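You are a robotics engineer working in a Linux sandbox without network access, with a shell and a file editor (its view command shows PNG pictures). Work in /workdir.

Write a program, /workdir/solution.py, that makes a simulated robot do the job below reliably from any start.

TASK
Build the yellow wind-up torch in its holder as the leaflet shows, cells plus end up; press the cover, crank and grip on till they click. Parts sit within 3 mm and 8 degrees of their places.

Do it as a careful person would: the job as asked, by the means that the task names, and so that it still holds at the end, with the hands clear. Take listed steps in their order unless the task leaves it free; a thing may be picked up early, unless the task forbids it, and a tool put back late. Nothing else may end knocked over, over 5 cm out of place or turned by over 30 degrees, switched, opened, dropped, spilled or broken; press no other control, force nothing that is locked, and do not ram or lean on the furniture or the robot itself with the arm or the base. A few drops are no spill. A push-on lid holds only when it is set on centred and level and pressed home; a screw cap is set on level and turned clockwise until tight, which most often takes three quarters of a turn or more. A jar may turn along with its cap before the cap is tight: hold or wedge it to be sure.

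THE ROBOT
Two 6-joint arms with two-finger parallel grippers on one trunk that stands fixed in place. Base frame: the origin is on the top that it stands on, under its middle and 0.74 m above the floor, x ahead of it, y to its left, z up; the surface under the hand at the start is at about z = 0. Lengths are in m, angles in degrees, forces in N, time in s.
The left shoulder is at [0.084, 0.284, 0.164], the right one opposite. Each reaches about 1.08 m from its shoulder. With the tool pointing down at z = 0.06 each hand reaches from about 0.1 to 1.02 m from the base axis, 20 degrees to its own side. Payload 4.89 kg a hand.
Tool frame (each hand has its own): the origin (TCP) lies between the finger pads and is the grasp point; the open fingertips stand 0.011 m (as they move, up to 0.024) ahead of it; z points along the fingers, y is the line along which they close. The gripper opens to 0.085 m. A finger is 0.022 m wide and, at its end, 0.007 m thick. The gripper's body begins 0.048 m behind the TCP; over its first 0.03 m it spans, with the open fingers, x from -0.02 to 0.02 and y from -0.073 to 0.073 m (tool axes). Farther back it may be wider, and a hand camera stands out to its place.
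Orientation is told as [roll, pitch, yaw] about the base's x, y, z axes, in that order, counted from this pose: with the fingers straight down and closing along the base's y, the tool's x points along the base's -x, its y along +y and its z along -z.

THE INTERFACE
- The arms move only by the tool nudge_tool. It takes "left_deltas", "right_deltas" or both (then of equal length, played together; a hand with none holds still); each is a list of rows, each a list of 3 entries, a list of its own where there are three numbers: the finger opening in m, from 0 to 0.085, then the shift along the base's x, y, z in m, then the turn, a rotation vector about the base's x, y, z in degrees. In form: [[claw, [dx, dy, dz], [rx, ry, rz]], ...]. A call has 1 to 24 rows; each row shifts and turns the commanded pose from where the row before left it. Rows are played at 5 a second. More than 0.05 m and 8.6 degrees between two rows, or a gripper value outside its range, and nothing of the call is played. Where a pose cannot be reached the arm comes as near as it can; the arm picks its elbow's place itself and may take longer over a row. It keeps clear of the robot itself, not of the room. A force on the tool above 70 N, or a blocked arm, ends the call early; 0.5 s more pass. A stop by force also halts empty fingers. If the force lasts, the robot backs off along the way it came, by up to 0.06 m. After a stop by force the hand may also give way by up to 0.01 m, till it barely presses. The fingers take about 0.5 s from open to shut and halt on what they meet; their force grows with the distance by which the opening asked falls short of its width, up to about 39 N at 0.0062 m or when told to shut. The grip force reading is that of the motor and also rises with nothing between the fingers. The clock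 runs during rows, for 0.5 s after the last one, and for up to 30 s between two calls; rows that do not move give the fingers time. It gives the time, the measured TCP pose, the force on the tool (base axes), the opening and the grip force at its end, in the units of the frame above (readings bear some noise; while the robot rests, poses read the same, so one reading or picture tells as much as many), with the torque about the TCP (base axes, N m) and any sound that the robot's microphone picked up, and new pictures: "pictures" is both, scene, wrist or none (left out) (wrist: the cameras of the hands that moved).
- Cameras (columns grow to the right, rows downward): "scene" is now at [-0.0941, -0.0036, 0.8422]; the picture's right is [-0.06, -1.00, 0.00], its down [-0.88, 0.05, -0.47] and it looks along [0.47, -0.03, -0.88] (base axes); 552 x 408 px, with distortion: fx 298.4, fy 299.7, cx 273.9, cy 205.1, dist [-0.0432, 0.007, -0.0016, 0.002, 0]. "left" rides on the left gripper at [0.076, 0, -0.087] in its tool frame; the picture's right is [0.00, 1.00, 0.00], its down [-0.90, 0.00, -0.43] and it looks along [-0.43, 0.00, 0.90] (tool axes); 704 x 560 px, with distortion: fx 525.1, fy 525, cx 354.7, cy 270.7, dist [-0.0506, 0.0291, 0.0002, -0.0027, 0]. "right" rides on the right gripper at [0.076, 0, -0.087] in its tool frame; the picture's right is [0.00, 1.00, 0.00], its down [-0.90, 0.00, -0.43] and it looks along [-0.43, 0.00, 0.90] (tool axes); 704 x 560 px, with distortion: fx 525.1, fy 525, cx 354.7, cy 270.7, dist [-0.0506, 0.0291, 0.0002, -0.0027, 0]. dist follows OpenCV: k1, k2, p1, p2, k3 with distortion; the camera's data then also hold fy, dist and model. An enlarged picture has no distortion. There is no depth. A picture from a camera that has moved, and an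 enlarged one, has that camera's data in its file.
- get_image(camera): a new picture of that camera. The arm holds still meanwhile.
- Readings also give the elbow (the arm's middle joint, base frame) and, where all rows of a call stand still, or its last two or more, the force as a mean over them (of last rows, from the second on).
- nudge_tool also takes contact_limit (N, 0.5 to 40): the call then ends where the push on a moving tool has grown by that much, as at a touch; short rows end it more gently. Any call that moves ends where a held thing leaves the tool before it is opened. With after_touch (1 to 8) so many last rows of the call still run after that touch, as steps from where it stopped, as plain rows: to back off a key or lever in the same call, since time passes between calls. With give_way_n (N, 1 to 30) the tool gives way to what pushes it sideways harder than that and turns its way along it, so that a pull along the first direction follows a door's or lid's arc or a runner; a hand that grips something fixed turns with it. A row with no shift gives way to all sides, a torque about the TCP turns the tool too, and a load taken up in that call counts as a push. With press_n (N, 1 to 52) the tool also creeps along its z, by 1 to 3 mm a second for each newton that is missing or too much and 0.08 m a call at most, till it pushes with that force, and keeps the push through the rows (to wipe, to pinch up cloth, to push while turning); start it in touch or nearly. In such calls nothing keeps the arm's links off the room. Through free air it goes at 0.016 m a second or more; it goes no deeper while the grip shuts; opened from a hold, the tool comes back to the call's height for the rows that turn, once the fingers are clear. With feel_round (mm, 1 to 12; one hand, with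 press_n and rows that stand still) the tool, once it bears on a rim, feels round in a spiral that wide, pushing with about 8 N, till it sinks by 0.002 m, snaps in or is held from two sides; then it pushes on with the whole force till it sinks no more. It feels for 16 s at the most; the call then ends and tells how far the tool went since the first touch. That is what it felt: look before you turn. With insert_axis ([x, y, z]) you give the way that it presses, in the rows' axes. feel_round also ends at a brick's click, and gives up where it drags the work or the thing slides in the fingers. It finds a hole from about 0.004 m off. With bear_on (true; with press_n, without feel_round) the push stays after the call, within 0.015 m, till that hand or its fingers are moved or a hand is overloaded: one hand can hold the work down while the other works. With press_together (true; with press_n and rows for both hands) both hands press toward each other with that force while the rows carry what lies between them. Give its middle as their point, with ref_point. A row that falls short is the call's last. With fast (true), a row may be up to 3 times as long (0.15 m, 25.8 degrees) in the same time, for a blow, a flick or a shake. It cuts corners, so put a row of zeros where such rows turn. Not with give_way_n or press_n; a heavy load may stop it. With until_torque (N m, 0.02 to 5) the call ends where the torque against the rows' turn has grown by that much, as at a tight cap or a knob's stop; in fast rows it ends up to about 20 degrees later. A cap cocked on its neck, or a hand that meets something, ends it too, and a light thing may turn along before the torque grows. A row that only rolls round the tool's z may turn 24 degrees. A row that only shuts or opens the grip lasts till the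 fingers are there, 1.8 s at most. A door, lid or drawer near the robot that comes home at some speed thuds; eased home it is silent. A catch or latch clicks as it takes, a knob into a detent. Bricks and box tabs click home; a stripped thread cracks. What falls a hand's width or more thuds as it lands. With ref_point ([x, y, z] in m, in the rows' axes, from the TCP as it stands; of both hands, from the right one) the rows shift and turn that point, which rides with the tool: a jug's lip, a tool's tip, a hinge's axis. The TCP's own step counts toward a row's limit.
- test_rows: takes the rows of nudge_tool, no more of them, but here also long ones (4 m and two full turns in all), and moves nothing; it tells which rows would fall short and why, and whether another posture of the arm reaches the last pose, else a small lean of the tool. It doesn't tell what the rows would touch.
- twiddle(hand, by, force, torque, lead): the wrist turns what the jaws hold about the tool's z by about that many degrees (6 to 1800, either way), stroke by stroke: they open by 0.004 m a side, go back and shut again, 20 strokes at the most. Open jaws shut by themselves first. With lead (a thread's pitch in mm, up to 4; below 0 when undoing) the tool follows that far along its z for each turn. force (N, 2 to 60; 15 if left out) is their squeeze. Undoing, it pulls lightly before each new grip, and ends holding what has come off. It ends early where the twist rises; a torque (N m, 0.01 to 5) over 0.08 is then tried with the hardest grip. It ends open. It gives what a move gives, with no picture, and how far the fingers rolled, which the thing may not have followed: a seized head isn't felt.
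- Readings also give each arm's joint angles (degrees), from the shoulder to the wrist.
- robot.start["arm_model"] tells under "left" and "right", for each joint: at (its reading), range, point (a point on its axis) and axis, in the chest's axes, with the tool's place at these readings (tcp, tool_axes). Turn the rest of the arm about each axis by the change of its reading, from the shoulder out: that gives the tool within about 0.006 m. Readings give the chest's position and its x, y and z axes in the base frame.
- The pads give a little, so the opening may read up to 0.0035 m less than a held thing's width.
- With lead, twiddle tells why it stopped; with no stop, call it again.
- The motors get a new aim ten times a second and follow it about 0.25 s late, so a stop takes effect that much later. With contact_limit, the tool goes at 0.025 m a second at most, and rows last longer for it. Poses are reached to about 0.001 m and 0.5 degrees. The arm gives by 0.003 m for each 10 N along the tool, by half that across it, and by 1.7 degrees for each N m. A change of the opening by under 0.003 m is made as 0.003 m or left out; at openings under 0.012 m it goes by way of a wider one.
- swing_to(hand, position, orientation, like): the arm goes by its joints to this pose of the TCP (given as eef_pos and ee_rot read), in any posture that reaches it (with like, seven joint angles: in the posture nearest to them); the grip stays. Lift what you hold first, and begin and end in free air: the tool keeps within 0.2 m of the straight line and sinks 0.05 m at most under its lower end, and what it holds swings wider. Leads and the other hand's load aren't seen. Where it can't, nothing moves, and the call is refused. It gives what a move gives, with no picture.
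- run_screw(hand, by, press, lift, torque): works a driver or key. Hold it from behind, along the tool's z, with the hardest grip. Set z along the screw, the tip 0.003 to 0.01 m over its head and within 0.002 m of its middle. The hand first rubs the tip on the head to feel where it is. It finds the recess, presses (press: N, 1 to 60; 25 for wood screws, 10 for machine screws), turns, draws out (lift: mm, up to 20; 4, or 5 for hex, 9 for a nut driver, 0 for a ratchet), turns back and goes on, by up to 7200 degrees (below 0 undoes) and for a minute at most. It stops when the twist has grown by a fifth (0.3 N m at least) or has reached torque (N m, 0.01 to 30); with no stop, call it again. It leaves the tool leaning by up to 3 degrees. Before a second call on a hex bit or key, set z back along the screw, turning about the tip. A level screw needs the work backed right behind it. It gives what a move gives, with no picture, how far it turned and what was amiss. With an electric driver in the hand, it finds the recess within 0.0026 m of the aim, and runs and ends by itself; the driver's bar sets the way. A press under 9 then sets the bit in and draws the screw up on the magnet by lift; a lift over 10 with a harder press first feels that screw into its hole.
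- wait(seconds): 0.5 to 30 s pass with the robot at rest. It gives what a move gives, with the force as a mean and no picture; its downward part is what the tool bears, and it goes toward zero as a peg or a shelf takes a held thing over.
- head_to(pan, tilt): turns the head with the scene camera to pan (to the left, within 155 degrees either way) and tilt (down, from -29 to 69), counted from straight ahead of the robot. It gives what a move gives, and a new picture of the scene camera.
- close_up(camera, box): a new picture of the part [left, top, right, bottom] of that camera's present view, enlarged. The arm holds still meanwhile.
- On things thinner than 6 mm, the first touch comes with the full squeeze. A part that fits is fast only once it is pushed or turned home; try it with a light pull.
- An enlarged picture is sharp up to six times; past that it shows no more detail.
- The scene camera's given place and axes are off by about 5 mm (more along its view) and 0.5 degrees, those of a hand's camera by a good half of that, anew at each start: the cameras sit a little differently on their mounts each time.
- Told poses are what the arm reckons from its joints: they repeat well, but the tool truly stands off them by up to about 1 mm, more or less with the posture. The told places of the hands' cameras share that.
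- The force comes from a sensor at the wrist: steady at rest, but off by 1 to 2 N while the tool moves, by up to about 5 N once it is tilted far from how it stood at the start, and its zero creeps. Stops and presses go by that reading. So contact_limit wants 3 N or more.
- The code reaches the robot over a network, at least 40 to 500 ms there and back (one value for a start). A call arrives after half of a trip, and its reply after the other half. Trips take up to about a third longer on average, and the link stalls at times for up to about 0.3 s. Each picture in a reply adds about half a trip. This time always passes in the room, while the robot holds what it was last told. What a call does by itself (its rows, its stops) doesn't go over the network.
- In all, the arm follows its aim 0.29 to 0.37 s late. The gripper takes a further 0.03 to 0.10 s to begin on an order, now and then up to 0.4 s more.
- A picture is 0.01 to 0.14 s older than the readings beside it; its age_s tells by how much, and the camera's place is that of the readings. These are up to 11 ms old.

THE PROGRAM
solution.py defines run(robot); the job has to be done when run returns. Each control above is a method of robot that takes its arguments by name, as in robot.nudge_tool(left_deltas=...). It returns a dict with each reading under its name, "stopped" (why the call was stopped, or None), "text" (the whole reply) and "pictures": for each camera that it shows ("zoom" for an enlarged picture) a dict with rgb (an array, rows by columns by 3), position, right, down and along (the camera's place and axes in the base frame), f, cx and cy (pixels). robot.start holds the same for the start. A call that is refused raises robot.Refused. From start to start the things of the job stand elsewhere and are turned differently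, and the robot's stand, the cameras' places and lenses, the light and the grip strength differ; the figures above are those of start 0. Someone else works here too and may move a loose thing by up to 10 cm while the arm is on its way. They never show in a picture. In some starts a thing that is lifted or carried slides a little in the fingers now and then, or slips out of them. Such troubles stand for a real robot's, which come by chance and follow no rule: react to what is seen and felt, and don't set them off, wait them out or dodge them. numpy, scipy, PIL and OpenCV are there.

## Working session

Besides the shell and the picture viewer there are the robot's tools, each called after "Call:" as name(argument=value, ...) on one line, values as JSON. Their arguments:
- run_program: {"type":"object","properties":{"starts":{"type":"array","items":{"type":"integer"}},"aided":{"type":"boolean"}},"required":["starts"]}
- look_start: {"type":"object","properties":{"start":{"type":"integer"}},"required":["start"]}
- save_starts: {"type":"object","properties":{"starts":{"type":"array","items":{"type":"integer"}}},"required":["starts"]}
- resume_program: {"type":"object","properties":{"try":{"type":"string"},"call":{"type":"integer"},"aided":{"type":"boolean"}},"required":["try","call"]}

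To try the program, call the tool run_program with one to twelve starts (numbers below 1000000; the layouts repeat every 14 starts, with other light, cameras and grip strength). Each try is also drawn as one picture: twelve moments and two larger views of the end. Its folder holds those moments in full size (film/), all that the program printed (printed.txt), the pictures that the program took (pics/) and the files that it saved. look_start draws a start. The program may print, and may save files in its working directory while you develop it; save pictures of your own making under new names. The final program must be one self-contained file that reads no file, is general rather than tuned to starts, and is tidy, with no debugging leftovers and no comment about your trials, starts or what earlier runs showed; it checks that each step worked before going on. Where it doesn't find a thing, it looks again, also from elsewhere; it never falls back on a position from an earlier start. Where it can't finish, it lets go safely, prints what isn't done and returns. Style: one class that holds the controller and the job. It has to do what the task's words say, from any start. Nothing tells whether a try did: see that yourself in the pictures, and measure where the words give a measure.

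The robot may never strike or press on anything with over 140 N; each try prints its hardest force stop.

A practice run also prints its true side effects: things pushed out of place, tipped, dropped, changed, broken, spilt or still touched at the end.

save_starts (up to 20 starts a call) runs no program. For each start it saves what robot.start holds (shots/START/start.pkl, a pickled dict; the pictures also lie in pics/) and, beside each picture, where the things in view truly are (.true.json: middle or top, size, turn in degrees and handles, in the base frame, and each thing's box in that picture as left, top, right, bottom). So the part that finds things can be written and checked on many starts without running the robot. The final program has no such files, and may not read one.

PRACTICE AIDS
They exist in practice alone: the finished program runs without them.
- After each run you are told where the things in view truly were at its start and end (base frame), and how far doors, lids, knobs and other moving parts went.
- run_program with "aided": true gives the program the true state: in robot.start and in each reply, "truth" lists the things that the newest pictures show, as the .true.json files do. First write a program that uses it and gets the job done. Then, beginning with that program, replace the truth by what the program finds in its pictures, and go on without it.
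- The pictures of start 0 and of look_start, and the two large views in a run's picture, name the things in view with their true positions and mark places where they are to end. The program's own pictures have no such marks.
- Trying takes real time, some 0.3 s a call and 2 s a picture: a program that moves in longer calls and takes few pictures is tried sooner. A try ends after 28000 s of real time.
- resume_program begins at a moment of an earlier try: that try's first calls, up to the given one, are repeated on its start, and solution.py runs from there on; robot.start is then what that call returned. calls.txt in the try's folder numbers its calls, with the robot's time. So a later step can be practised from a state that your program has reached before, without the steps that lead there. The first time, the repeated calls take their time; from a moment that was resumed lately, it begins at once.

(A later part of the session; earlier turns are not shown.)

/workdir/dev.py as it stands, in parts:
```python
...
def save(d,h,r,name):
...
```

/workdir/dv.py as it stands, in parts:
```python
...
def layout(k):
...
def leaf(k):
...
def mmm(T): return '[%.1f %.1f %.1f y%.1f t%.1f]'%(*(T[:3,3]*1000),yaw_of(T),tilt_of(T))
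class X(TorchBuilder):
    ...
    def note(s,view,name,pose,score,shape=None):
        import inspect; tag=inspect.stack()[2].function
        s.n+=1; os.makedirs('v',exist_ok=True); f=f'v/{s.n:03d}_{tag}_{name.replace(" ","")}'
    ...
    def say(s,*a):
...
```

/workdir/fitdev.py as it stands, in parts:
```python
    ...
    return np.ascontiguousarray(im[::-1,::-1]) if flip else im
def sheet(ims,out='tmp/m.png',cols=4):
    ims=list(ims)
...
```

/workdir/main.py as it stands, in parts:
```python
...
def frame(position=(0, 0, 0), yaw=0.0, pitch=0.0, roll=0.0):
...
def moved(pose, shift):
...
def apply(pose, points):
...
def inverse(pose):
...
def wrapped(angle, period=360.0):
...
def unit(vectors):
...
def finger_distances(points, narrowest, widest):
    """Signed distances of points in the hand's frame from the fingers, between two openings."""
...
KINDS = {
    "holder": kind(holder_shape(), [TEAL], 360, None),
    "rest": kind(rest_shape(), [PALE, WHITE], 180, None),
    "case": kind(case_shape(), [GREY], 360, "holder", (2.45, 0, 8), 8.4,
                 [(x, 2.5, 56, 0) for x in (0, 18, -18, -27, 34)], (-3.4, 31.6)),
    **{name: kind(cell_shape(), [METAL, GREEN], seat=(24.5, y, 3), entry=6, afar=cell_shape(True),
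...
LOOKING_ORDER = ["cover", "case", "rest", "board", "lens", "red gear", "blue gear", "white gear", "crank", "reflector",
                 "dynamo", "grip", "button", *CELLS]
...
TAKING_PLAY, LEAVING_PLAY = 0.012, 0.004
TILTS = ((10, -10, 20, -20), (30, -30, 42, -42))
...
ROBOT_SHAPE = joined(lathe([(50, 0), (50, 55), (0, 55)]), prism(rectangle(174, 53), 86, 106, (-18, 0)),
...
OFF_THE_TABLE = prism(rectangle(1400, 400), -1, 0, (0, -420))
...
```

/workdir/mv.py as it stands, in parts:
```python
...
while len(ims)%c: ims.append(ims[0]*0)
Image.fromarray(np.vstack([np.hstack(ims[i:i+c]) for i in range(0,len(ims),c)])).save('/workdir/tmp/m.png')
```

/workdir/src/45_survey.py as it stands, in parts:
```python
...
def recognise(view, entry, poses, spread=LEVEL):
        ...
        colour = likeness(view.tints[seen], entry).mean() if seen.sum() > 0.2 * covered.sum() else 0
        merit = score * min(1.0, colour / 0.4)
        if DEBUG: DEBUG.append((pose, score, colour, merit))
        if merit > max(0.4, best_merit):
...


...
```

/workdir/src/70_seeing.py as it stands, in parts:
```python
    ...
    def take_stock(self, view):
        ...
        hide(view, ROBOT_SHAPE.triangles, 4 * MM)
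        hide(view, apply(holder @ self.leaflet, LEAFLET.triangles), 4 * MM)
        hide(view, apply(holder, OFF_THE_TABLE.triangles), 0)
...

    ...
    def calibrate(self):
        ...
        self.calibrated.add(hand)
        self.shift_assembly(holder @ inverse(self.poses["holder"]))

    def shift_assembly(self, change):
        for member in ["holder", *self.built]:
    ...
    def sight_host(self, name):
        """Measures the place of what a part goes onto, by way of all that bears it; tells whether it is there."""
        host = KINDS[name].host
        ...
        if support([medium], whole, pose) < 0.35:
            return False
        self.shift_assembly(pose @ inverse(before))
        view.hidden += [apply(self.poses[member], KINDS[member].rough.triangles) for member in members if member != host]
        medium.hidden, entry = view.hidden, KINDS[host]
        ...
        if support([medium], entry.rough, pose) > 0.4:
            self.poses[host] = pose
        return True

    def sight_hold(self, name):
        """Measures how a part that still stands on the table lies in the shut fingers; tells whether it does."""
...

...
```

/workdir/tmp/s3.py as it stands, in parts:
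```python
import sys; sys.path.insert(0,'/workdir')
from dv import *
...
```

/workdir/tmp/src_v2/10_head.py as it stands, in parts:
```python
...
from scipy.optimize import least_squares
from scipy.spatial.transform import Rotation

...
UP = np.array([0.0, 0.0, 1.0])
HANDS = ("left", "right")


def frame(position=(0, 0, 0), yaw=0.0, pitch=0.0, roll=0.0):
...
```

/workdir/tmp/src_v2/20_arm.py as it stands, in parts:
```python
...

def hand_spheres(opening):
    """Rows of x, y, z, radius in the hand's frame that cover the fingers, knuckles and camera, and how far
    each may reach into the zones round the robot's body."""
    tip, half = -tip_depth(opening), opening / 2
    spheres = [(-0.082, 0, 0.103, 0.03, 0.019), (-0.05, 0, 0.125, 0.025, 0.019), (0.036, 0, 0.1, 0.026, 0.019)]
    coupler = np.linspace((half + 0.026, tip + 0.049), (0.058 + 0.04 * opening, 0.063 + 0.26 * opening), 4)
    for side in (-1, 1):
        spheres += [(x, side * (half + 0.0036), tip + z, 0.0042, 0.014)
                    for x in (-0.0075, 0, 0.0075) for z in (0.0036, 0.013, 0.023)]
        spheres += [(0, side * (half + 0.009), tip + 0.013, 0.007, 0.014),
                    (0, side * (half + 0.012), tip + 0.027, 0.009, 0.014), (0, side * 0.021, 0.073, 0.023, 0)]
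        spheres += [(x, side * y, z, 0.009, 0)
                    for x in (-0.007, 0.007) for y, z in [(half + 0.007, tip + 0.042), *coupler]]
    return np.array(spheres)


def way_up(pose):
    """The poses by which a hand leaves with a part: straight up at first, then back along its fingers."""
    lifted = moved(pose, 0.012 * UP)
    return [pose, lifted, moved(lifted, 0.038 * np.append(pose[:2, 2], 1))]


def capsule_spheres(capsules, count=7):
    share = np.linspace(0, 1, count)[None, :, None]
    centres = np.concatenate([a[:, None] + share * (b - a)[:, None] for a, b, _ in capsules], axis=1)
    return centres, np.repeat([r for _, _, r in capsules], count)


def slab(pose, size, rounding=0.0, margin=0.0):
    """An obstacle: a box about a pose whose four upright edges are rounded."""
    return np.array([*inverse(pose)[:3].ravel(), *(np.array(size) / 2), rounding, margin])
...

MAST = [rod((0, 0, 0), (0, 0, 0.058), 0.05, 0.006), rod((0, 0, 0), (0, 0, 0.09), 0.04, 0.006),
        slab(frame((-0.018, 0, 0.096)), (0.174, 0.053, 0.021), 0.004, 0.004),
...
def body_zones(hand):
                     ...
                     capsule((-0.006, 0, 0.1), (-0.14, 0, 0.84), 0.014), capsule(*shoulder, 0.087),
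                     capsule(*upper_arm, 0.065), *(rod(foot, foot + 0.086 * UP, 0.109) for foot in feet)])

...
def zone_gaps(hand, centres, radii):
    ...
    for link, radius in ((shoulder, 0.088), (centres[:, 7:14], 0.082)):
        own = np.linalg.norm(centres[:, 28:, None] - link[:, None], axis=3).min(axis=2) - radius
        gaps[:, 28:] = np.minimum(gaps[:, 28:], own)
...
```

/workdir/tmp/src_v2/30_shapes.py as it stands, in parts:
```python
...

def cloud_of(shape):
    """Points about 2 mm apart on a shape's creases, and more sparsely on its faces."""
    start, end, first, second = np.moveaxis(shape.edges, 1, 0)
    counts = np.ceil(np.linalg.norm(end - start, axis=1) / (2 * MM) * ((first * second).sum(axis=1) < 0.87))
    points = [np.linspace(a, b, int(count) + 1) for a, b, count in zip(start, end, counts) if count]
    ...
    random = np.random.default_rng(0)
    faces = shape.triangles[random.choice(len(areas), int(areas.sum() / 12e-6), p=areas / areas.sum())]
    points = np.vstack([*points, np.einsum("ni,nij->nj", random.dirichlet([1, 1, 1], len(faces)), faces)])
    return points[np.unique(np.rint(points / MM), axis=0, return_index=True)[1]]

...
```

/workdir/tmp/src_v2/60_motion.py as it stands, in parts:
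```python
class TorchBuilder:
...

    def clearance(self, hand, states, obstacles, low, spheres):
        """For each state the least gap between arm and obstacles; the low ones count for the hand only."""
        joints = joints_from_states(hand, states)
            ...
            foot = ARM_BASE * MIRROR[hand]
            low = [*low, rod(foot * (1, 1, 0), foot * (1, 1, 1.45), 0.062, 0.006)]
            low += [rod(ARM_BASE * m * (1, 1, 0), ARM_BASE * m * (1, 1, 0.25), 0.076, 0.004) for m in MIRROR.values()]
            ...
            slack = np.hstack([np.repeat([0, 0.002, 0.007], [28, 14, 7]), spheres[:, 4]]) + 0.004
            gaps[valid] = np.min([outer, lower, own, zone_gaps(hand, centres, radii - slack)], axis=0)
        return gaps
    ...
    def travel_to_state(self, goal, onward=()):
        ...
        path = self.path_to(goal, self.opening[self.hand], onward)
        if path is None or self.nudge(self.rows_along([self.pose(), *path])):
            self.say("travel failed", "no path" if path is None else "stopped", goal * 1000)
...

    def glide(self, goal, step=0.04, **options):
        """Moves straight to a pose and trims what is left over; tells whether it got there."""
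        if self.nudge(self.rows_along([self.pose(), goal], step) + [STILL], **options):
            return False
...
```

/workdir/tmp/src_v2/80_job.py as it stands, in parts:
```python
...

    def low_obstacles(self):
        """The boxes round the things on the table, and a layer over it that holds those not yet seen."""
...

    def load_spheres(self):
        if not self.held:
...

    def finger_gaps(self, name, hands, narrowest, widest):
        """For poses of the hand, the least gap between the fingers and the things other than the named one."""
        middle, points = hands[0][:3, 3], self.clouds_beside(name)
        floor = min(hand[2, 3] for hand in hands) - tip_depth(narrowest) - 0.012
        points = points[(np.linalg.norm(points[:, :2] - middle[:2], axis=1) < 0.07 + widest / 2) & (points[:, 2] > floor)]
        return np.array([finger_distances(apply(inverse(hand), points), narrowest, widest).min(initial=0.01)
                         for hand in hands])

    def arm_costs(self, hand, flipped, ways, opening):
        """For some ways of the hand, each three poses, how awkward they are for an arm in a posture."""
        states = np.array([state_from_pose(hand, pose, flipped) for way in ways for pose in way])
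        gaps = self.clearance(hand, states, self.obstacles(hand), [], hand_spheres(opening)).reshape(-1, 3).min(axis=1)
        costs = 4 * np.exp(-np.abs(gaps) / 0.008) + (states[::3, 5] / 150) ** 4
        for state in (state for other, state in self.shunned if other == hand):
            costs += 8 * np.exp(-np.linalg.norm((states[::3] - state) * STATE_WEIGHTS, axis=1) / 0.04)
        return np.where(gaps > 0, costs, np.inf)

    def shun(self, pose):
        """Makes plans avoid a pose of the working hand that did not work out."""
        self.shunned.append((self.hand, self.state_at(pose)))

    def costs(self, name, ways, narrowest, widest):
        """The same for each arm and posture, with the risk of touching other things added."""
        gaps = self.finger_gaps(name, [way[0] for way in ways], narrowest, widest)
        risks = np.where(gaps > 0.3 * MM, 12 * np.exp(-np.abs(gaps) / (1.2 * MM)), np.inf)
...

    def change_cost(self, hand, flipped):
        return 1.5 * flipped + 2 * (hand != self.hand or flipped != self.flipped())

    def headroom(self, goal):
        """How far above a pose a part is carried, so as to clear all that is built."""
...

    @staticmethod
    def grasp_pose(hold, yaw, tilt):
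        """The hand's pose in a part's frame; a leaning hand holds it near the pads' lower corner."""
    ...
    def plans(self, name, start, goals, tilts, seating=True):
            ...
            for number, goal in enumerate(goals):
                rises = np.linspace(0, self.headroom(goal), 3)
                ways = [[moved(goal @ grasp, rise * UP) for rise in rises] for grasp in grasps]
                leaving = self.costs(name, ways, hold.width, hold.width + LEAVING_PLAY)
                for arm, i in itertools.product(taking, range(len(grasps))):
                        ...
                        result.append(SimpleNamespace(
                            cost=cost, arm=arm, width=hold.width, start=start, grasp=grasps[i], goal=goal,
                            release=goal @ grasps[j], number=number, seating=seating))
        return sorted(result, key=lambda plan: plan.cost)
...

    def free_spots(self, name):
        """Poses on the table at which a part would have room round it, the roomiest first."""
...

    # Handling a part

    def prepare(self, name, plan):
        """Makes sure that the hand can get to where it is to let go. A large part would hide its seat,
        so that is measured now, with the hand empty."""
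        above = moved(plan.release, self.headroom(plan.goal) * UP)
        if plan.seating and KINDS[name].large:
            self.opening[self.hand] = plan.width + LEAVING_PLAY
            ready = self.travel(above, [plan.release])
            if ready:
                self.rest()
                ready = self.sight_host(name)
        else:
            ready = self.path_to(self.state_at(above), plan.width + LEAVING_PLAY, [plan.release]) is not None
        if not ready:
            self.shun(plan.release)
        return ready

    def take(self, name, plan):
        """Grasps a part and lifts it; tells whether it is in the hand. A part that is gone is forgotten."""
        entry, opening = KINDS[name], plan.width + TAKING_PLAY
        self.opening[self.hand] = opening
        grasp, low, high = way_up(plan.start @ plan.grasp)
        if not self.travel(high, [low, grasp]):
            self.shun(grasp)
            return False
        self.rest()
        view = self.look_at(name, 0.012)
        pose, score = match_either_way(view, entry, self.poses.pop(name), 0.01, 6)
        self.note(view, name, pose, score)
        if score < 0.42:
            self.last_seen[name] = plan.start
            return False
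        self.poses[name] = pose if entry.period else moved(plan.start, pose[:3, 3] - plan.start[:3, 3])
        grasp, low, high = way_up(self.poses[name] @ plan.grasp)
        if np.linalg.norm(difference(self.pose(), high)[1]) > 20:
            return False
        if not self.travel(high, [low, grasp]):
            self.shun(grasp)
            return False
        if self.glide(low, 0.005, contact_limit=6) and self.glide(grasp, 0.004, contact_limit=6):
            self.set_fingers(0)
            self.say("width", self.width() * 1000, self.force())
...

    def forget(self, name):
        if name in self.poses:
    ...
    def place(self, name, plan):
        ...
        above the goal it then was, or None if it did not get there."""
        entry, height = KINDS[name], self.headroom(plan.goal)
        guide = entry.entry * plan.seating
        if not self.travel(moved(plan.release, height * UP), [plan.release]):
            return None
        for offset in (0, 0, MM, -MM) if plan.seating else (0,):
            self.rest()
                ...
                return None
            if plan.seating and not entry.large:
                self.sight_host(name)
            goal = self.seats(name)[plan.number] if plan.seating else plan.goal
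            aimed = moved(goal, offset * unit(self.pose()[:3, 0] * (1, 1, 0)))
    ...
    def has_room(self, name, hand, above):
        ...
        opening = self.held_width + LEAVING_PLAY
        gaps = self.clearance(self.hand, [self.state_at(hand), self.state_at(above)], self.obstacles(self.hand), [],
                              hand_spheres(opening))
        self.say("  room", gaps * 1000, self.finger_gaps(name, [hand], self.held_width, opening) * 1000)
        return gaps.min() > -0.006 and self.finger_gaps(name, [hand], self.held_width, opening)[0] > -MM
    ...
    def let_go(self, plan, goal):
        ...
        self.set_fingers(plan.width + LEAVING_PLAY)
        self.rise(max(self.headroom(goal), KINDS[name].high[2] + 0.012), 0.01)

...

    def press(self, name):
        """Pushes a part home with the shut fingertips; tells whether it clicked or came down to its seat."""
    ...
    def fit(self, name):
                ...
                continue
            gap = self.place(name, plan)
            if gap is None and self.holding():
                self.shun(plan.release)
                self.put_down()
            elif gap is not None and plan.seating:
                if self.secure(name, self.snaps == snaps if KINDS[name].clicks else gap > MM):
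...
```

```bash
cd /workdir && cat > tmp/s4.py <<'F'
import sys; sys.path.insert(0,'/workdir'); sys.path.insert(0,'/workdir/tmp')
from s3 import *
import fitdev
ims=[]
for r in ('020_start21','020_start35'):
    f=sorted(glob.glob(f'runs/{r}/v/*_stock.pkl'))[0]; v,d=PV(f); k=7
    v.free=np.ones(v.rgb.shape[:2],bool); v.tints=tints_of(v); H=d['poses']['holder']
    hide(v,ROBOT_SHAPE.triangles,.004); hide(v,apply(H@leaf(k),LEAFLET.triangles),.004); hide(v,apply(H,OFF_THE_TABLE.triangles),0); hide(v,apply(H,KINDS['holder'].rough.triangles),.002)
    P=find_loose(v,LOOKING_ORDER,{}); im=v.rgb.copy()
    for n in P: cv2.putText(im,n,tuple(int(x) for x in project(v,P[n][:3,3])+(14,-14)),0,.6,(255,0,255),1)
    print({n:mmm(p) for n,p in P.items() if n[:4] in('cell','rest','lens','boar')}); print({n:mmm(p) for n,p in d['poses'].items() if n[:4] in('cell','rest','lens','boar')}); ims.append(im[130:1200])
Image.fromarray(np.hstack(ims)).save('tmp/m.png'); print({n:mmm(p) for n,p in layout(7).items() if n[:4] in('cell','rest','lens','boar')})
F
OMP_NUM_THREADS=1 python tmp/s4.py
```

```text
{'rest': '[-111.1 257.5 0.0 y-33.3 t0.0]', 'board': '[256.2 55.4 0.0 y55.3 t0.0]', 'lens': '[279.6 88.2 -0.0 y54.5 t0.0]', 'cell 1': '[119.0 -265.0 0.0 y0.0 t0.0]', 'cell 2': '[229.9 59.4 0.0 y-0.0 t0.0]', 'cell 3': '[211.5 -107.6 -0.0 y0.0 t0.0]'}
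{'board': '[254.6 55.1 4.0 y54.2 t0.0]', 'lens': '[277.7 87.8 4.0 y54.5 t0.0]', 'rest': '[265.5 71.1 -0.0 y54.4 t0.0]', 'cell 1': '[119.0 -265.0 0.0 y0.0 t0.0]', 'cell 2': '[211.5 -107.6 -0.0 y0.0 t0.0]', 'cell 3': '[-33.8 -88.8 -0.0 y0.0 t0.0]'}
{'rest': '[265.7 70.6 -0.0 y55.0 t0.0]', 'board': '[254.8 54.5 4.0 y55.0 t0.0]', 'lens': '[278.0 87.3 4.0 y55.0 t0.0]', 'cell 1': '[119.8 -266.7 0.0 y0.0 t0.0]', 'cell 2': '[212.1 -108.9 -0.0 y0.0 t0.0]', 'cell 3': '[-33.9 -89.9 0.0 y0.0 t0.0]'}
{'board': '[254.8 54.5 4.0 y55.0 t0.0]', 'lens': '[278.0 87.3 4.0 y55.0 t0.0]', 'rest': '[265.7 70.5 -0.0 y54.8 t0.0]', 'cell 1': '[120.0 -266.5 0.0 y-0.0 t0.0]', 'cell 2': '[212.1 -108.9 -0.0 y-0.0 t0.0]', 'cell 3': '[-33.8 -89.9 -0.0 y-0.0 t0.0]'}
{'cell 1': '[-33.0 -88.0 0.0 y117.0 t0.0]', 'cell 2': '[120.0 -265.0 0.0 y-166.0 t0.0]', 'board': '[254.0 55.0 4.0 y55.0 t0.0]', 'lens': '[277.0 88.0 4.0 y55.0 t0.0]', 'cell 3': '[212.0 -107.0 0.0 y125.0 t0.0]', 'rest': '[265.5 71.5 0.0 y55.1 t0.0]'}
```

View /workdir/tmp/m.png

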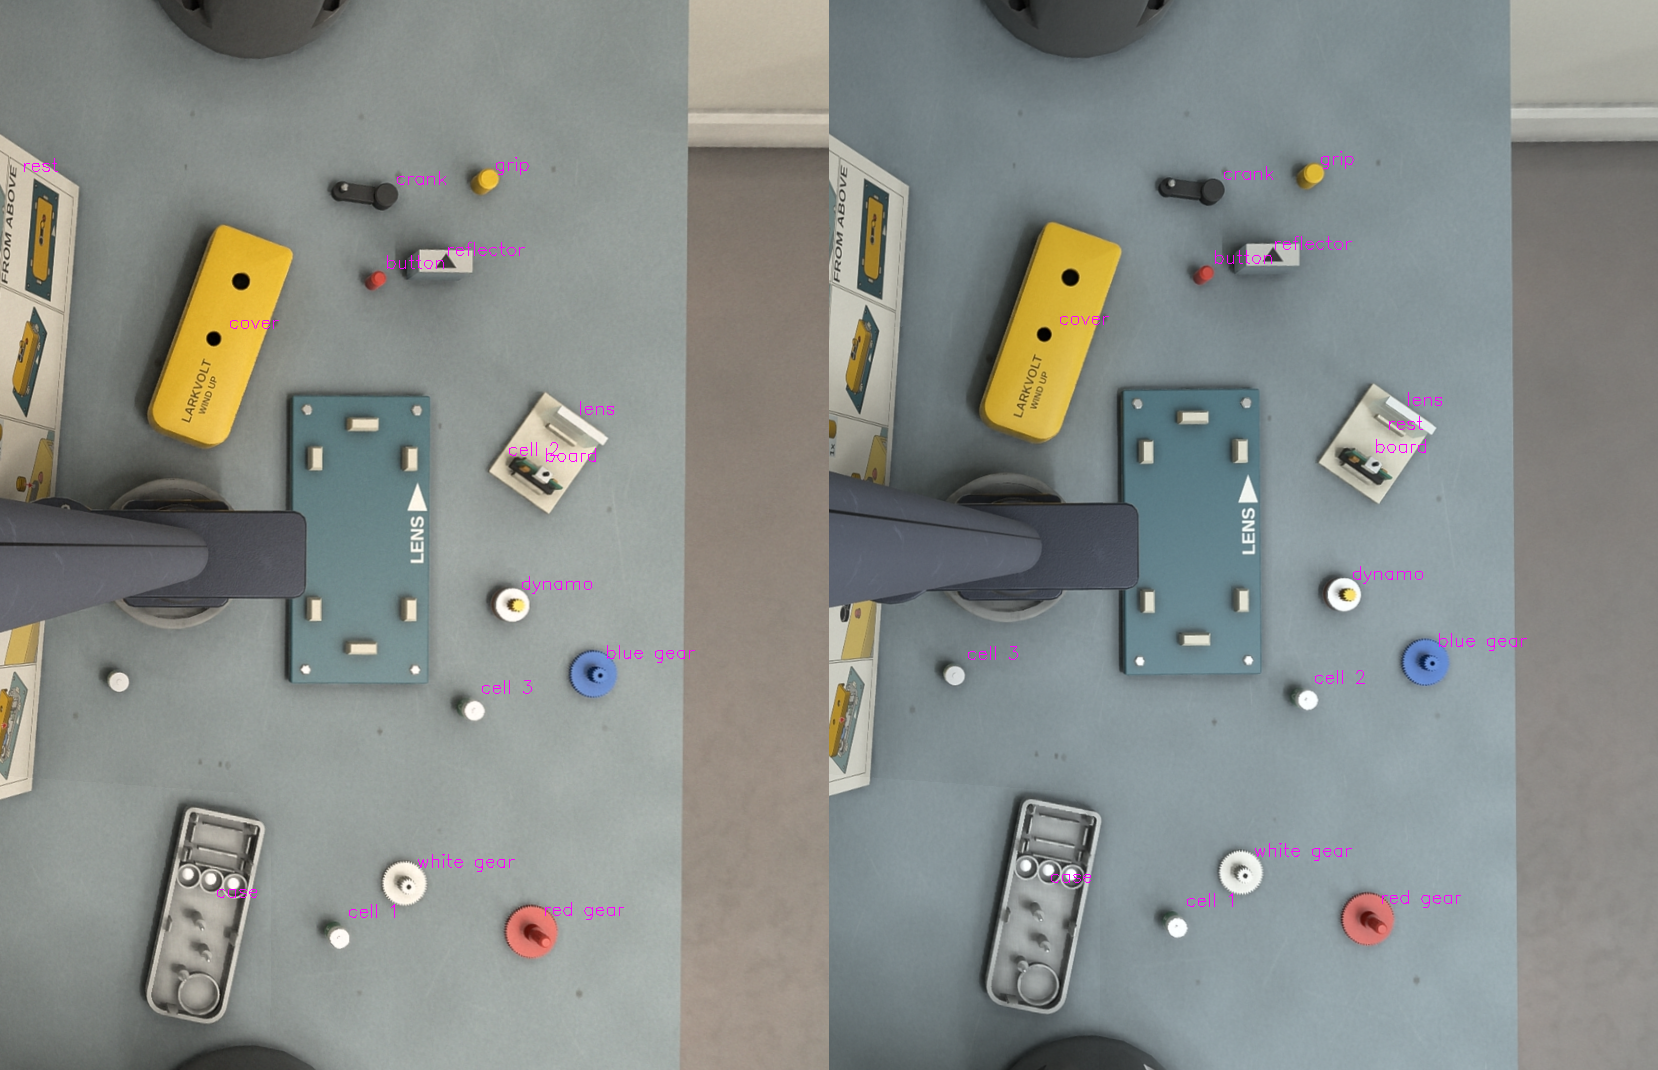

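```bash
cd /workdir && python - <<'F'
def sub(f,a,b):
    s=open(f).read(); assert s.count(a)==1,(f,a,s.count(a)); open(f,'w').write(s.replace(a,b))
def between(f,a,b,new):
    s=open(f).read(); i=s.index(a); j=s.index(b,i); open(f,'w').write(s[:i]+new+s[j:])
S='src/45_survey.py'
sub(S,'''        merit = score * min(1.0, colour / 0.4)
''','''        merit = score * min(1.0, colour / 0.4) * in_picture(view, project(view, apply(pose, corners_of(entry)))).all()
''')
sub('src/70_seeing.py','LEAFLET.triangles), 4 * MM)','LEAFLET.triangles), 8 * MM)')
A='src/20_arm.py'
between(A,'def hand_spheres','def capsule_spheres','''def hand_spheres(opening):
    """Rows of x, y, z, radius in the hand's frame that cover the fingers, knuckles and camera, and how far
    each may reach into the zones round the robot's body."""
    tip, half = -tip_depth(opening), opening / 2
    spheres = [(-0.082, 0, 0.103, 0.03, 0.019), (-0.05, 0, 0.125, 0.025, 0.019), (0.036, 0, 0.1, 0.026, 0.019)]
    coupler = np.linspace((half + 0.026, tip + 0.049), (0.058 + 0.04 * opening, 0.063 + 0.26 * opening), 4)
    for side in (-1, 1):
        spheres += [(x, side * (half + 0.0036), tip + z, 0.0042, 0)
                    for x in (-0.0075, 0, 0.0075) for z in (0.0036, 0.013, 0.023)]
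        spheres += [(0, side * (half + 0.009), tip + 0.013, 0.007, 0),
                    (0, side * (half + 0.012), tip + 0.027, 0.009, 0), (0, side * 0.021, 0.073, 0.023, 0)]
        spheres += [(x, side * y, z, 0.009, 0)
                    for x in (-0.007, 0.007) for y, z in [(half + 0.007, tip + 0.042), *coupler]]
    return np.array(spheres)


def fingertips(narrowest, widest):
    """The outer corners of the fingertips in the hand's frame."""
    return np.array(list(itertools.product((-0.011, 0.011), (-widest / 2 - 0.007, widest / 2 + 0.007), [-tip_depth(narrowest)])))


def way_up(pose, flat=False):
    """The poses by which a hand leaves with a part: straight up at first, then back along its fingers.
    On the flat way it backs out close over the table before it rises."""
    back = 0.038 * pose[:3, 2] * (1, 1, 0)
    middle = [0.003 * UP, back + 0.003 * UP] if flat else [0.012 * UP, back / 2 + 0.031 * UP]
    return [moved(pose, shift) for shift in (0, *middle, back + 0.05 * UP)]


''')
sub(A,'*(rod(foot, foot + 0.086 * UP, 0.109) for foot in feet)','*(rod(foot + 0.028 * UP, foot + 0.084 * UP, 0.107) for foot in feet)')
sub(A,'''MAST = [rod(''','''TABLE = slab(frame((0.15, 0, -0.05)), (2, 2, 0.1))
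BULK = np.array([(-0.082, 0, 0.103, 0.03), (0.036, 0, 0.1, 0.026), (0, 0, 0.11, 0.042), (0, 0, 0.16, 0.042), (0, 0, 0.23, 0.05),
                 *((0, y, z, 0.018) for y, z in ((-0.045, 0.06), (0, 0.065), (0.045, 0.06)))])
MAST = [rod(''')

open('src/50_grasps.py','w').write('''

# Taking hold of a part however it lies, and setting it down nearer to upright.

LEAST_PITCH, MOST_PITCH = -42, 64


def outline_points(points):
    """The corners of the outline of some points as seen along y."""
    return points[cv2.convexHull(np.float32(points[:, ::2]), returnPoints=False).ravel()]


def resting_pitches(outline):
    """For each whole degree of pitch about y, the pitch to which a body with an outline about its centre rolls."""
    pitches = np.arange(360)
    heights = -(outline[:, ::2] @ (circle(1, 360)[:, ::-1] * (-1, 1)).T).min(axis=0)
    following = (pitches + np.argmin([np.roll(heights, 1), heights - 1e-9, np.roll(heights, -1)], axis=0) - 1) % 360
    for _ in range(8):
        following = following[following]
    return following


def settings(entry, in_hand, width):
    """Pitches of the hand at which a held part can be let go on the table: how far from upright it will
    then lie, how risky that is, and the pitch; the best first."""
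    points = apply(in_hand, entry.cloud)
    outline, centre = outline_points(points), points.mean(axis=0)
    pitches, rests = np.arange(LEAST_PITCH, MOST_PITCH + 1), resting_pitches(outline - centre)
    ups = circle(1, 360)[:, ::-1] * (-1, 1)
    lowest, tips = [(corners[:, ::2] @ ups[pitches].T).min(axis=0) for corners in (outline, fingertips(width, width))]
    tilts = np.degrees(np.arccos(np.clip(ups[rests[pitches]] @ in_hand[::2, 2][:2], -1, 1)))
    sure = np.abs(wrapped(rests[pitches - 7] - rests[pitches + 7])) < 8
    falls = np.abs(wrapped(rests[pitches] - pitches))
    risks = falls / 8 + np.abs(pitches - 8) / 30 + 4 * np.exp((lowest - tips) / MM)
    usable = np.flatnonzero((sure | (abs(in_hand[1, 2]) > 0.9)) & (tips > lowest + 0.3 * MM))
    return sorted(((tilts[k] * (tilts[k] > UPRIGHT), risks[k], pitches[k]) for k in usable), key=lambda row: row[0] / 8 + row[1])


def pinch_at(points):
    """For a part's points in the frame of a hand, the middle and the width of what the pads would close on and
    how far inside their rims they would touch it; None unless that is a pair of faces opposite each other."""
    inside = np.min([0.011 - np.abs(points[:, 0]), points[:, 2], 0.033 - points[:, 2]], axis=0)
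    under, near = inside > 0, points[inside > -2 * MM, 1]
    if not under.any():
        return None
    ends = points[under, 1].min(), points[under, 1].max()
    faces = [under & (np.abs(points[:, 1] - end) < 0.4 * MM) for end in ends]
    patch = (np.minimum(*(points[face, ::2].max(axis=0) for face in faces))
             - np.maximum(*(points[face, ::2].min(axis=0) for face in faces)))
    depth = min(inside[face].mean() for face in faces)
    if np.ptp(near) > np.ptp(ends) + 0.6 * MM or patch.min() < 0 or patch.max() < 2.4 * MM or depth < 1.4 * MM:
        return None
    return np.mean(ends), np.ptp(ends), min(depth, patch.max() / 2)


def pinches(entry, pose):
    """Poses of the hand that pinch a part in any attitude, each with the width held and how firmly."""
    points = apply(pose, cloud_of(entry.rough, MM * (1 + entry.large)))
    count = 4 if entry.period else 24
    axes = np.vstack([np.column_stack([circle(1, count), np.zeros(count)]), UP, -UP]) @ pose[:3, :3].T
    slopes = np.abs(axes[:, 2])
    for axis, pitch in itertools.product(axes[slopes < max(0.25, slopes.min() + 0.1)], range(LEAST_PITCH, MOST_PITCH, 13)):
        hand = np.eye(4)
        hand[:3, :2] = np.column_stack([unit(np.cross(axis, UP)), axis])
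        hand[:3, 2] = np.cross(hand[:3, 0], axis)
        hand = hand @ frame(pitch=pitch + 3 * (pitch > LEAST_PITCH))
        local = apply(inverse(hand), points)
        middle, breadth = (local[:, 1].min() + local[:, 1].max()) / 2, np.ptp(local[:, 1])
        if breadth > FULL_OPENING - TAKING_PLAY:
            continue
        tips = fingertips(breadth, breadth + TAKING_PLAY) * (1, 1, 0)
        for x in np.linspace(local[:, 0].min() - 0.006, local[:, 0].max() + 0.006, 9):
            deepest = (points[:, 2].min() + 1.3 * MM - apply(hand, tips + (x, middle, 0))[:, 2].min()) / hand[2, 2]
            deepest = max(deepest, local[:, 2].max() - 0.03)
            for z in deepest + MM * np.array([0, 2.5, 5.5, 9, 14, 20]):
                found = pinch_at(local - (x, 0, z))
                if found and found[1] > 4 * MM:
                    yield hand @ frame((x, found[0], z + tip_depth(found[1]))), found[1], found[2]


def seat_on_table(entry, attitude, x, y):
    """The pose in which a part with an attitude touches the table, with its middle over a spot."""
    points = apply(attitude, entry.cloud)
    low, high = points.min(axis=0), points.max(axis=0)
    return moved(attitude, (x - (low[0] + high[0]) / 2, y - (low[1] + high[1]) / 2, -low[2]))


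''')
H='src/30_shapes.py'
between(H,'def cloud_of','    start, end, first','''def cloud_of(shape, spacing=2 * MM):
    """Points about a spacing apart on a shape's creases, and more sparsely on its faces."""
''')
sub(H,'axis=1) / (2 * MM) * (','axis=1) / spacing * (')
sub(H,'int(areas.sum() / 12e-6)','int(areas.sum() / (3 * spacing ** 2))')
sub(H,'np.rint(points / MM), axis','np.rint(2 * points / spacing), axis')
F
tail -5 src/45_survey.py; head -3 src/60_motion.py
```

```text
    seed = holder @ frame((0, 0.21, 0), 90)
    view = overhead([wide], seed[:2, 3] - 0.4, seed[:2, 3] + 0.4, 3 * MM)
    view.hidden = [ROBOT_SHAPE.triangles]
    pose, score = search(view, LEAFLET_FOOT, turned(seed, np.arange(-14, 14.1, 0.7)), 0.1)
    return pose if score > 0.35 else None
class TorchBuilder:
    """Finds the parts, plans the arms' motions and carries out the leaflet's steps."""
```

```bash
cd /workdir && python - <<'F'
def sub(f,a,b):
    s=open(f).read(); assert s.count(a)==1,(f,a,s.count(a)); open(f,'w').write(s.replace(a,b))
def between(f,a,b,new):
    s=open(f).read(); i=s.index(a); j=s.index(b,i); open(f,'w').write(s[:i]+new+s[j:])
G='src/50_grasps.py'
sub(G,'LEAST_PITCH, MOST_PITCH = -42, 64','PITCHES = (-42, -28, -14, 0, 14, 28, 42, 53, 64)\nUPS = circle(1, 360)[:, ::-1] * (-1, 1)')
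sub(G,'''    pitches = np.arange(360)
    heights = -(outline[:, ::2] @ (circle(1, 360)[:, ::-1] * (-1, 1)).T).min(axis=0)
    following = (pitches + np''','''    heights = -(outline[:, ::2] @ UPS.T).min(axis=0)
    following = (np.arange(360) + np''')
sub(G,'np.arange(LEAST_PITCH, MOST_PITCH + 1)','np.arange(PITCHES[0], PITCHES[-1] + 1)')
sub(G,'''    ups = circle(1, 360)[:, ::-1] * (-1, 1)
''','')
sub(G,'@ ups[pitches].T','@ UPS[pitches].T'); sub(G,'ups[rests[pitches]] @ in_hand[::2, 2][:2]','UPS[rests[pitches]] @ in_hand[::2, 2]')
sub(G,'range(LEAST_PITCH, MOST_PITCH, 13))','PITCHES)'); sub(G,'pitch=pitch + 3 * (pitch > LEAST_PITCH))','pitch=pitch)')
sub(G,'''def seat_on_table(entry, attitude, x, y):
    """The pose in which a part with an attitude touches the table, with its middle over a spot."""
    points = apply(attitude, entry.cloud)
    low, high = points.min(axis=0), points.max(axis=0)
    return moved(attitude, (x - (low[0] + high[0]) / 2, y - (low[1] + high[1]) / 2, -low[2]))
''','''def extent(entry, pose):
    points = apply(pose, entry.cloud)
    return points.min(axis=0), points.max(axis=0)


def grounded(entry, attitude):
    """The pose in which a part with an attitude touches the table, with its middle over the origin."""
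    low, high = extent(entry, attitude)
    return moved(attitude, -np.append((low + high)[:2] / 2, low[2]))
''')
A='src/20_arm.py'
sub(A,'back + 0.003 * UP] if flat','0.7 * back + 0.003 * UP] if flat')
between(A,'BULK = np','MAST = [','''FEET = [rod(ARM_BASE * mirror * (1, 1, 0), ARM_BASE * mirror * (1, 1, 0.25), 0.076, 0.004) for mirror in MIRROR.values()]
''')
sub('src/10_head.py','from scipy.spatial.transform','from scipy.spatial import cKDTree\nfrom scipy.spatial.transform')
M='src/60_motion.py'
sub(M,'''    def clearance(self, hand, states, obstacles, low, spheres):
        """For each state the least gap between arm and obstacles; the low ones count for the hand only."""''','''    def clearance(self, hand, states, obstacles, low, spheres, reaching=False):
        """For each state the least gap between arm and obstacles. The low ones count for wrist and hand only,
        and not for fingers that are reaching in between them."""''')
between(M,'            low = [*low, rod(foot','            own = np.linalg','''            pedestals = [rod(foot * (1, 1, 0), foot * (1, 1, 1.45), 0.062, 0.006), *FEET]
            counted = np.hstack([np.arange(len(arm_radii)) >= 28, (spheres[:, 2] > 0.05) | (not reaching)])
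            outer = (slab_distances(obstacles, centres).min(axis=2) - radii).min(axis=1)
            near = (slab_distances(pedestals, centres[:, 35:]).min(axis=2) - radii[35:]).min(axis=1)
            lower = (slab_distances(low, centres[:, counted]).min(axis=2) - radii[counted]).min(axis=1)
''')
sub(M,'np.min([outer, lower, own,','np.min([outer, near, lower, own,')
sub(M,'self.rows_along([self.pose(), *path])):','self.rows_along([self.pose(), *path], 0.02 if self.held else 0.04)):')
sub(M,'''    def glide(self, goal, step=0.04, **options):
        """Moves straight to a pose and trims what is left over; tells whether it got there."""
        if self.nudge(self.rows_along([self.pose(), goal], step)''','''    def glide(self, goal, step=0.04, via=(), **options):
        """Moves straight to a pose and trims what is left over; tells whether it got there."""
        if self.nudge(self.rows_along([self.pose(), *via, goal], step)''')
J='src/80_job.py'
between(J,'    def low_obstacles','    def load_spheres','''    def boxes_beside(self, name):
        return [slab(pose @ frame((KINDS[other].low + KINDS[other].high) / 2), KINDS[other].high - KINDS[other].low, 0, 4 * MM)
                for other, pose in self.poses.items() if other != name]

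    def low_obstacles(self):
        """The boxes round the things on the table, and a layer over it that holds those not yet seen."""
        return [slab(frame((0.15, 0, -0.017)), (2, 2, 0.1)), *self.boxes_beside(self.held)]

''')
between(J,'    def finger_gaps','    def shun','''    def finger_gaps(self, name, hands, narrowest, widest):
        """For poses of the hand, the least gap of the fingers from the table and the things beside the named one."""
        tips, points = np.array([apply(hand, fingertips(narrowest, widest)) for hand in hands]), self.clouds_beside(name)
        low, high = tips.min(axis=(0, 1)) - (0.06, 0.06, 0.01), tips.max(axis=(0, 1)) + 0.07
        points = points[((points > low) & (points < high)).all(axis=1)]
        return np.array([finger_distances(apply(inverse(hand), points[points[:, 2] > floor - 0.01]), narrowest, widest)
                         .min(initial=floor + MM) for hand, floor in zip(hands, tips[..., 2].min(axis=1))])

    def arm_gaps(self, name, hand, states, opening):
        return self.clearance(hand, states, self.obstacles(hand), [TABLE, *self.boxes_beside(name)],
                              hand_spheres(opening), reaching=True)

    def arm_costs(self, name, hand, flipped, ways, opening):
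        """For some ways of the hand to a part, how awkward they are for an arm in a posture."""
        states = np.array([[state_from_pose(hand, pose, flipped) for pose in way] for way in ways])
        gaps = self.arm_gaps(name, hand, states.reshape(-1, 6), opening).reshape(len(ways), -1).min(axis=1)
        costs = 4 * np.exp(-np.abs(gaps) / 0.008) + (states[:, 0, 5] / 150) ** 4
        for state in (state for other, state in self.shunned if other == hand):
            costs += 8 * np.exp(-np.linalg.norm((states[:, 0] - state) * STATE_WEIGHTS, axis=1) / 0.04)
        return np.where(gaps > 0, costs, np.inf)

''')
between(J,'        gaps = self.finger_gaps(name, [way[0]','    def change_cost','''        gaps = np.min([self.finger_gaps(name, [way[k] for way in ways], narrowest, widest) for k in (0, 2)], axis=0)
        risks = np.where(gaps > 0.3 * MM, 12 * np.exp(-np.abs(gaps) / (1.2 * MM)), np.inf)
        return {arm: risks + self.arm_costs(name, *arm, ways, widest) if gaps.max() > 0 else risks for arm in ARMS}

''')
sub('src/10_head.py','HANDS = ("left", "right")\n','HANDS = ("left", "right")\nARMS = list(itertools.product(HANDS, (False, True)))\n')
between(J,'    def headroom','    @staticmethod\n    def grasp_pose','''    def headroom(self, name, goal):
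        """How far above a pose a part is carried, so as to clear all that is built."""
        top = max(extent(KINDS[other], self.poses[other])[1][2] for other in ["holder", *self.built])
        return max(top + 0.012, 0.042) - extent(KINDS[name], goal)[0][2]

    def way_down(self, name, goal, grasps):
        """For some grasps, the poses of the hand from a part's goal up to the height at which it is carried."""
        rises = np.linspace(0, self.headroom(name, goal), 3)
        return [[moved(goal @ grasp, rise * UP) for rise in rises] for grasp in grasps]

''')
sub(J,'''                rises = np.linspace(0, self.headroom(goal), 3)
                ways = [[moved(goal @ grasp, rise * UP) for rise in rises] for grasp in grasps]
                leaving = self.costs(name, ways, hold.width''','''                leaving = self.costs(name, self.way_down(name, goal, grasps), hold.width''')
sub(J,'''grasp=grasps[i], goal=goal,
                            release''','''grasp=grasps[i], flat=False,
                            goal=goal, release''')
between(J,'    def free_spots','    # Handling a part','''    def free_spots(self, name, attitude, step):
        """Poses on the table, turned in steps from an attitude, at which a part would have room; the best first."""
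        entry, others, spots = KINDS[name], cKDTree(self.clouds_beside(name)[:, :2]), []
        fixed = [*MAST, *FEET, self.leaflet_slab(), slab(self.poses["holder"] @ frame((0, -0.42, 0)), (2, 0.4, 1)),
                 *bay_round(self.poses["holder"])]
        places = np.array(list(itertools.product(np.arange(0.13, 0.33, 0.02), np.arange(-0.28, 0.281, 0.02), [0])))
        for yaw in range(0, 360, step):
            pose = grounded(entry, frame(yaw=yaw) @ attitude)
            points = apply(pose, entry.cloud[::len(entry.cloud) // 150 + 1]) + places[:, None]
            rooms = np.minimum(others.query(points[..., :2], distance_upper_bound=0.05)[0],
                               slab_distances(fixed, points).min(axis=2)).min(axis=1)
            spots += [(np.hypot(place[0] - 0.26, place[1]) / 8 - min(room, 0.04), moved(pose, place))
                      for place, room in zip(places, rooms) if room > 0.014]
        return [spot for _, spot in sorted(spots, key=lambda pair: pair[0])]

    def upright_plans(self, name):
        """Ways to take a standing part straight to its seat or, where that is awkward, first to a handier spot."""
        start, seats = self.poses[name], self.seats(name)
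        options = self.plans(name, start, seats, (0,))
        if options and options[0].cost < 13:
            return options
        spots = self.free_spots(name, np.eye(4), 90 if KINDS[name].period else 360)[:8]
        onward = [(plan.cost, spot) for spot in spots for plan in self.plans(name, spot, seats, (0,))[:1]]
        onward = sorted(onward, key=lambda pair: pair[0])[:4]
        for tilts in ((0,), *TILTS):
            options += self.plans(name, start, seats, [tilt for tilt in tilts if tilt])
            for plan in self.plans(name, start, [spot for _, spot in onward], tilts, seating=False):
                plan.cost += onward[plan.number][0] + 1
                options.append(plan)
            if any(plan.cost < 13 for plan in options):
                break
        return options

    def rescue_plans(self, name):
        """Ways to pinch a part however it lies, so as to put it down in the open and nearer to upright."""
        entry, start, options, result = KINDS[name], self.poses[name], [], []
        points = apply(start, entry.cloud)
        crowded = cKDTree(self.clouds_beside(name)).query(points)[0].min() < 0.015
        for hand, width, depth in pinches(entry, start):
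            for tilt, risk, _ in settings(entry, inverse(hand) @ start, width)[:1]:
                options.append((6 + tilt / (9 if crowded else 3) + risk + 8 * MM / depth + tilt_of(hand) / 20, hand, width))
        for cost, hand, width in sorted(options, key=lambda option: option[0]):
            if any(plan.cost < cost for plan in result):
                break
            for flat in (False, True)[:1 + (tilt_of(hand) > 35)]:
                way, opening = way_up(hand, flat), width + TAKING_PLAY
                if min(finger_distances(apply(inverse(pose), points), opening, opening).min() for pose in way) > 2.5 * MM:
                    result += [SimpleNamespace(cost=cost + extra + flat + self.change_cost(*arm), arm=arm, width=width, flat=flat,
                                               start=start, grasp=inverse(start) @ hand, goal=None, seating=False)
                               for arm, (extra,) in self.costs(name, [way], width, opening).items() if np.isfinite(extra)]
        return result

    def choose(self, name):
        options = self.upright_plans(name) if tilt_of(self.poses[name]) < UPRIGHT else []
        if not any(plan.cost < 18 for plan in options):
            options += self.rescue_plans(name)
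        if not options:
            raise RuntimeError(f"no arm can get at the {name}")
        return min(options, key=lambda plan: plan.cost)

''')
between(J,'    def prepare','    def forget','''    def prepare(self, name, plan):
        """Makes sure that the hand can get to where it is to let go, and measures the seat while nothing hides it."""
        if plan.goal is None:
            return True
        above = moved(plan.release, self.headroom(name, plan.goal) * UP)
        self.opening[self.hand] = plan.width + LEAVING_PLAY
        if not self.travel(above, [plan.release]):
            self.shun(plan.release)
            return False
        if plan.seating:
            self.rest()
            self.sight_host(name)
        return True

    def take(self, name, plan):
        """Grasps a part and lifts it; tells whether it is in the hand. A part that is gone is forgotten."""
        entry, opening = KINDS[name], plan.width + TAKING_PLAY
        self.opening[self.hand] = opening
        grasp, low, out, high = way_up(plan.start @ plan.grasp, plan.flat)
        if not self.travel(high, [out, low, grasp]):
            self.shun(grasp)
            return False
        self.rest()
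        view = self.look_at(name, 0.012)
        pose, score = match_either_way(view, entry, plan.start, 0.01, 6)
        self.note(view, name, pose, score)
        if score < 0.42:
            self.shun(grasp)
            self.forget(name)
            return False
        self.poses[name] = pose if entry.period else pose @ frame(yaw=-yaw_of(inverse(plan.start) @ pose))
        grasp, low, out, high = way_up(self.poses[name] @ plan.grasp, plan.flat)
        if np.linalg.norm(difference(self.pose(), high)[1]) > 20:
            return False
        if not self.travel(high, [out, low, grasp]):
            self.shun(grasp)
            return False
        if self.glide(low, 0.005, [out], contact_limit=6) and self.glide(grasp, 0.004, contact_limit=6):
            self.set_fingers(0)
            self.say("width", self.width() * 1000, self.force())
            if abs(self.width() - plan.width + MM) < 3 * MM and self.sight_hold(name):
                self.nudge(self.rows_along([self.pose(), low], 0.004) + self.rows_along([low, out, high], 0.012))
                if self.holding():
                    return True
            self.set_fingers(opening)
        self.say("take failed", inverse(grasp) @ self.pose(), self.force())
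        back = [pose for pose in (low, out, high) if difference(self.pose(), pose)[0] @ (high - grasp)[:3, 3] > 0]
        self.nudge(self.rows_along([self.pose(), *back], 0.01))
        self.shun(grasp)
        self.forget(name)
        return False

''')
sub(J,'entry, height = KINDS[name], self.headroom(plan.goal)','entry, height = KINDS[name], self.headroom(name, plan.goal)')
sub(J,'''            if plan.seating and not entry.large:
                self.sight_host(name)
''','')
sub(J,'''        gaps = self.clearance(self.hand, [self.state_at(hand), self.state_at(above)], self.obstacles(self.hand), [],
                              hand_spheres(opening))
''','''        gaps = self.arm_gaps(name, self.hand, [self.state_at(hand), self.state_at(above)], opening)
''')
between(J,'        self.rise(max(self.headroom(goal)','    def press','''        low, high = extent(KINDS[name], goal)
        self.rise(max(self.headroom(name, goal), high[2] - low[2] + 0.012), 0.01)

    def put_down(self):
        """Sets the held part on the table as near to upright as may be, where there is room for it and the hand."""
        name, width, grasp = self.held, self.held_width + MM, inverse(self.in_hand)
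        best = {round(row[0] / 30): row for row in settings(KINDS[name], self.in_hand, width)[::-1]}
        goals, costs = [], []
        for tilt, risk, pitch in best.values():
            attitude = frame(pitch=pitch) @ self.in_hand
            spots = self.free_spots(name, attitude if tilt_of(attitude) > 3 else frame(yaw=yaw_of(attitude)), 30)[:400]
            goals += spots
            costs += [tilt / 3 + risk + rank / 120 for rank in range(len(spots))]
        ways = [self.way_down(name, goal, [grasp])[0] for goal in goals]
        for _ in range(5 * bool(goals)):
            totals = costs + self.arm_costs(name, self.hand, self.flipped(), ways, width + LEAVING_PLAY)
            plan = SimpleNamespace(width=width, goal=goals[totals.argmin()], release=ways[totals.argmin()][0], seating=False)
            self.say("put down", name, plan.goal, plan.release, totals.min())
            if self.place(name, plan) is not None or not self.holding():
                break
            self.shun(plan.release)
        if self.held:
            self.lower(extent(KINDS[name], self.pose_of(name))[0][2] + 0.01, 5, 0.003)
            self.ease()
            self.let_go(SimpleNamespace(width=width), self.pose_of(name))
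        if name in self.poses and tilt_of(self.poses[name]) > 0.01:
            self.forget(name)

''')
sub(J,'''            gap = self.place(name, plan)
            if gap is None and self.holding():
                self.shun(plan.release)
                self.put_down()
''','''            gap = None if plan.goal is None else self.place(name, plan)
            if gap is None and self.holding():
                self.put_down()
''')
sub(J,'''        if not self.travel(moved(plan.release, height * UP), [plan.release]):
            return None
''','''        if not self.travel(moved(plan.release, height * UP), [plan.release]):
            return None
''')
E='src/70_seeing.py'
sub(E,'''by way of all that bears it; tells whether it is there."""''','''by way of all that bears it."""''')
sub(E,'''< 0.35:
            return False
        self.shift''','''< 0.35:
            return
        self.shift''')
sub(E,'''            self.poses[host] = pose
        return True
''','''            self.poses[host] = pose
''')
sub(E,'''    def sight_hold(''','''    def views_of(self, points, name):
        """Views of some points, where a part may lie, by a hand's camera from three places well apart."""
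        leans = np.array([(-12, 0), (0, 0), (25, 0), (45, 0), (0, 20), (0, -20)])
        poses = [frame(np.mean(points, axis=0), yaw) @ frame((0, 0, 0), 0, *lean) @ frame((0, 0, 0.11))
                 for yaw in range(0, 360, 20) for lean in leans]
        costs = {arm: self.arm_costs(name, *arm, [[pose] for pose in poses], 0.05) + np.tile((0, 0, 2, 3, 2, 2), 18) for arm in ARMS}
        arm = min(ARMS, key=lambda arm: np.sort(costs[arm].clip(0, 20))[:24].mean() + 2 * self.change_cost(*arm))
        costs, views = costs[arm], []
        if np.isinf(costs.min()):
            return views
        self.take_up(*arm)
        self.opening[self.hand] = 0.04
        eyes = np.array([(pose @ self.mounts[self.hand])[:3, 3] for pose in poses])
        for _ in range(8):
            apart = np.min([np.linalg.norm(eyes - view.camera[:3, 3], axis=1) for view in views] + [np.full(len(eyes), 0.16)], axis=0)
            turns = np.abs([self.state_at(pose)[5] - self.state()[5] for pose in poses])
            choice = np.argmin(costs - 60 * apart + turns / 150)
            if len(views) == 3 or np.isinf(costs[choice]):
                break
            costs[choice] = np.inf
            if self.travel(poses[choice]):
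                self.rest()
                views.append(self.look(points, [name]))
        return views

    def sight_hold(''')
F
sed -i 's/s.n+=1; os.makedirs(.v.,exist_ok=True); f=f.v\/{s.n:03d}_{tag}/&/; s/tag=inspect.stack()\[2\].function/tag=inspect.stack()[1].function/' dv.py; sh build.sh; cat tmp/t5.py; grep -n "shun(plan.release)" src/80_job.py
```

```text
import sys; sys.path.insert(0,'/workdir')
from dv import *
def d(p): return f"{p.arm[0][0]}{'B' if p.arm[1] else ''}{p.cost:.0f}"+(f"t{tilt_of(p.grasp):.0f}" if tilt_of(p.grasp)>1 else '')+f"w{p.width*1000:.0f}"+('' if p.seating else '>'+mmm(p.goal))
for k in map(int,sys.argv[1:]):
    b=X(SimpleNamespace(start=pickle.load(open(f'shots/{k}/start.pkl','rb')))); b.poses=layout(k); b.leaflet=leaf(k); b.reading=dict(b.reading)
    out=[]; t0=time.time()
    for name in STEPS:
        o=name[:3]+name[-1]+':'
        for i in range(3):
            try: p=b.choose(name)
            except RuntimeError: o+='NONE'; break
            b.hand=p.arm[0]; b.reading[b.hand+'_joint angles']=[0,0,0,0,0,-90 if p.arm[1] else 90,0]; o+=d(p)
            if p.seating: break
            b.poses[name]=p.goal
        out.append(o); b.poses[name]=b.seats(name)[0]; b.built.append(name)
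    print(k,' '.join(out),round(time.time()-t0))
167:            self.shun(plan.release)
296:            self.shun(plan.release)
```

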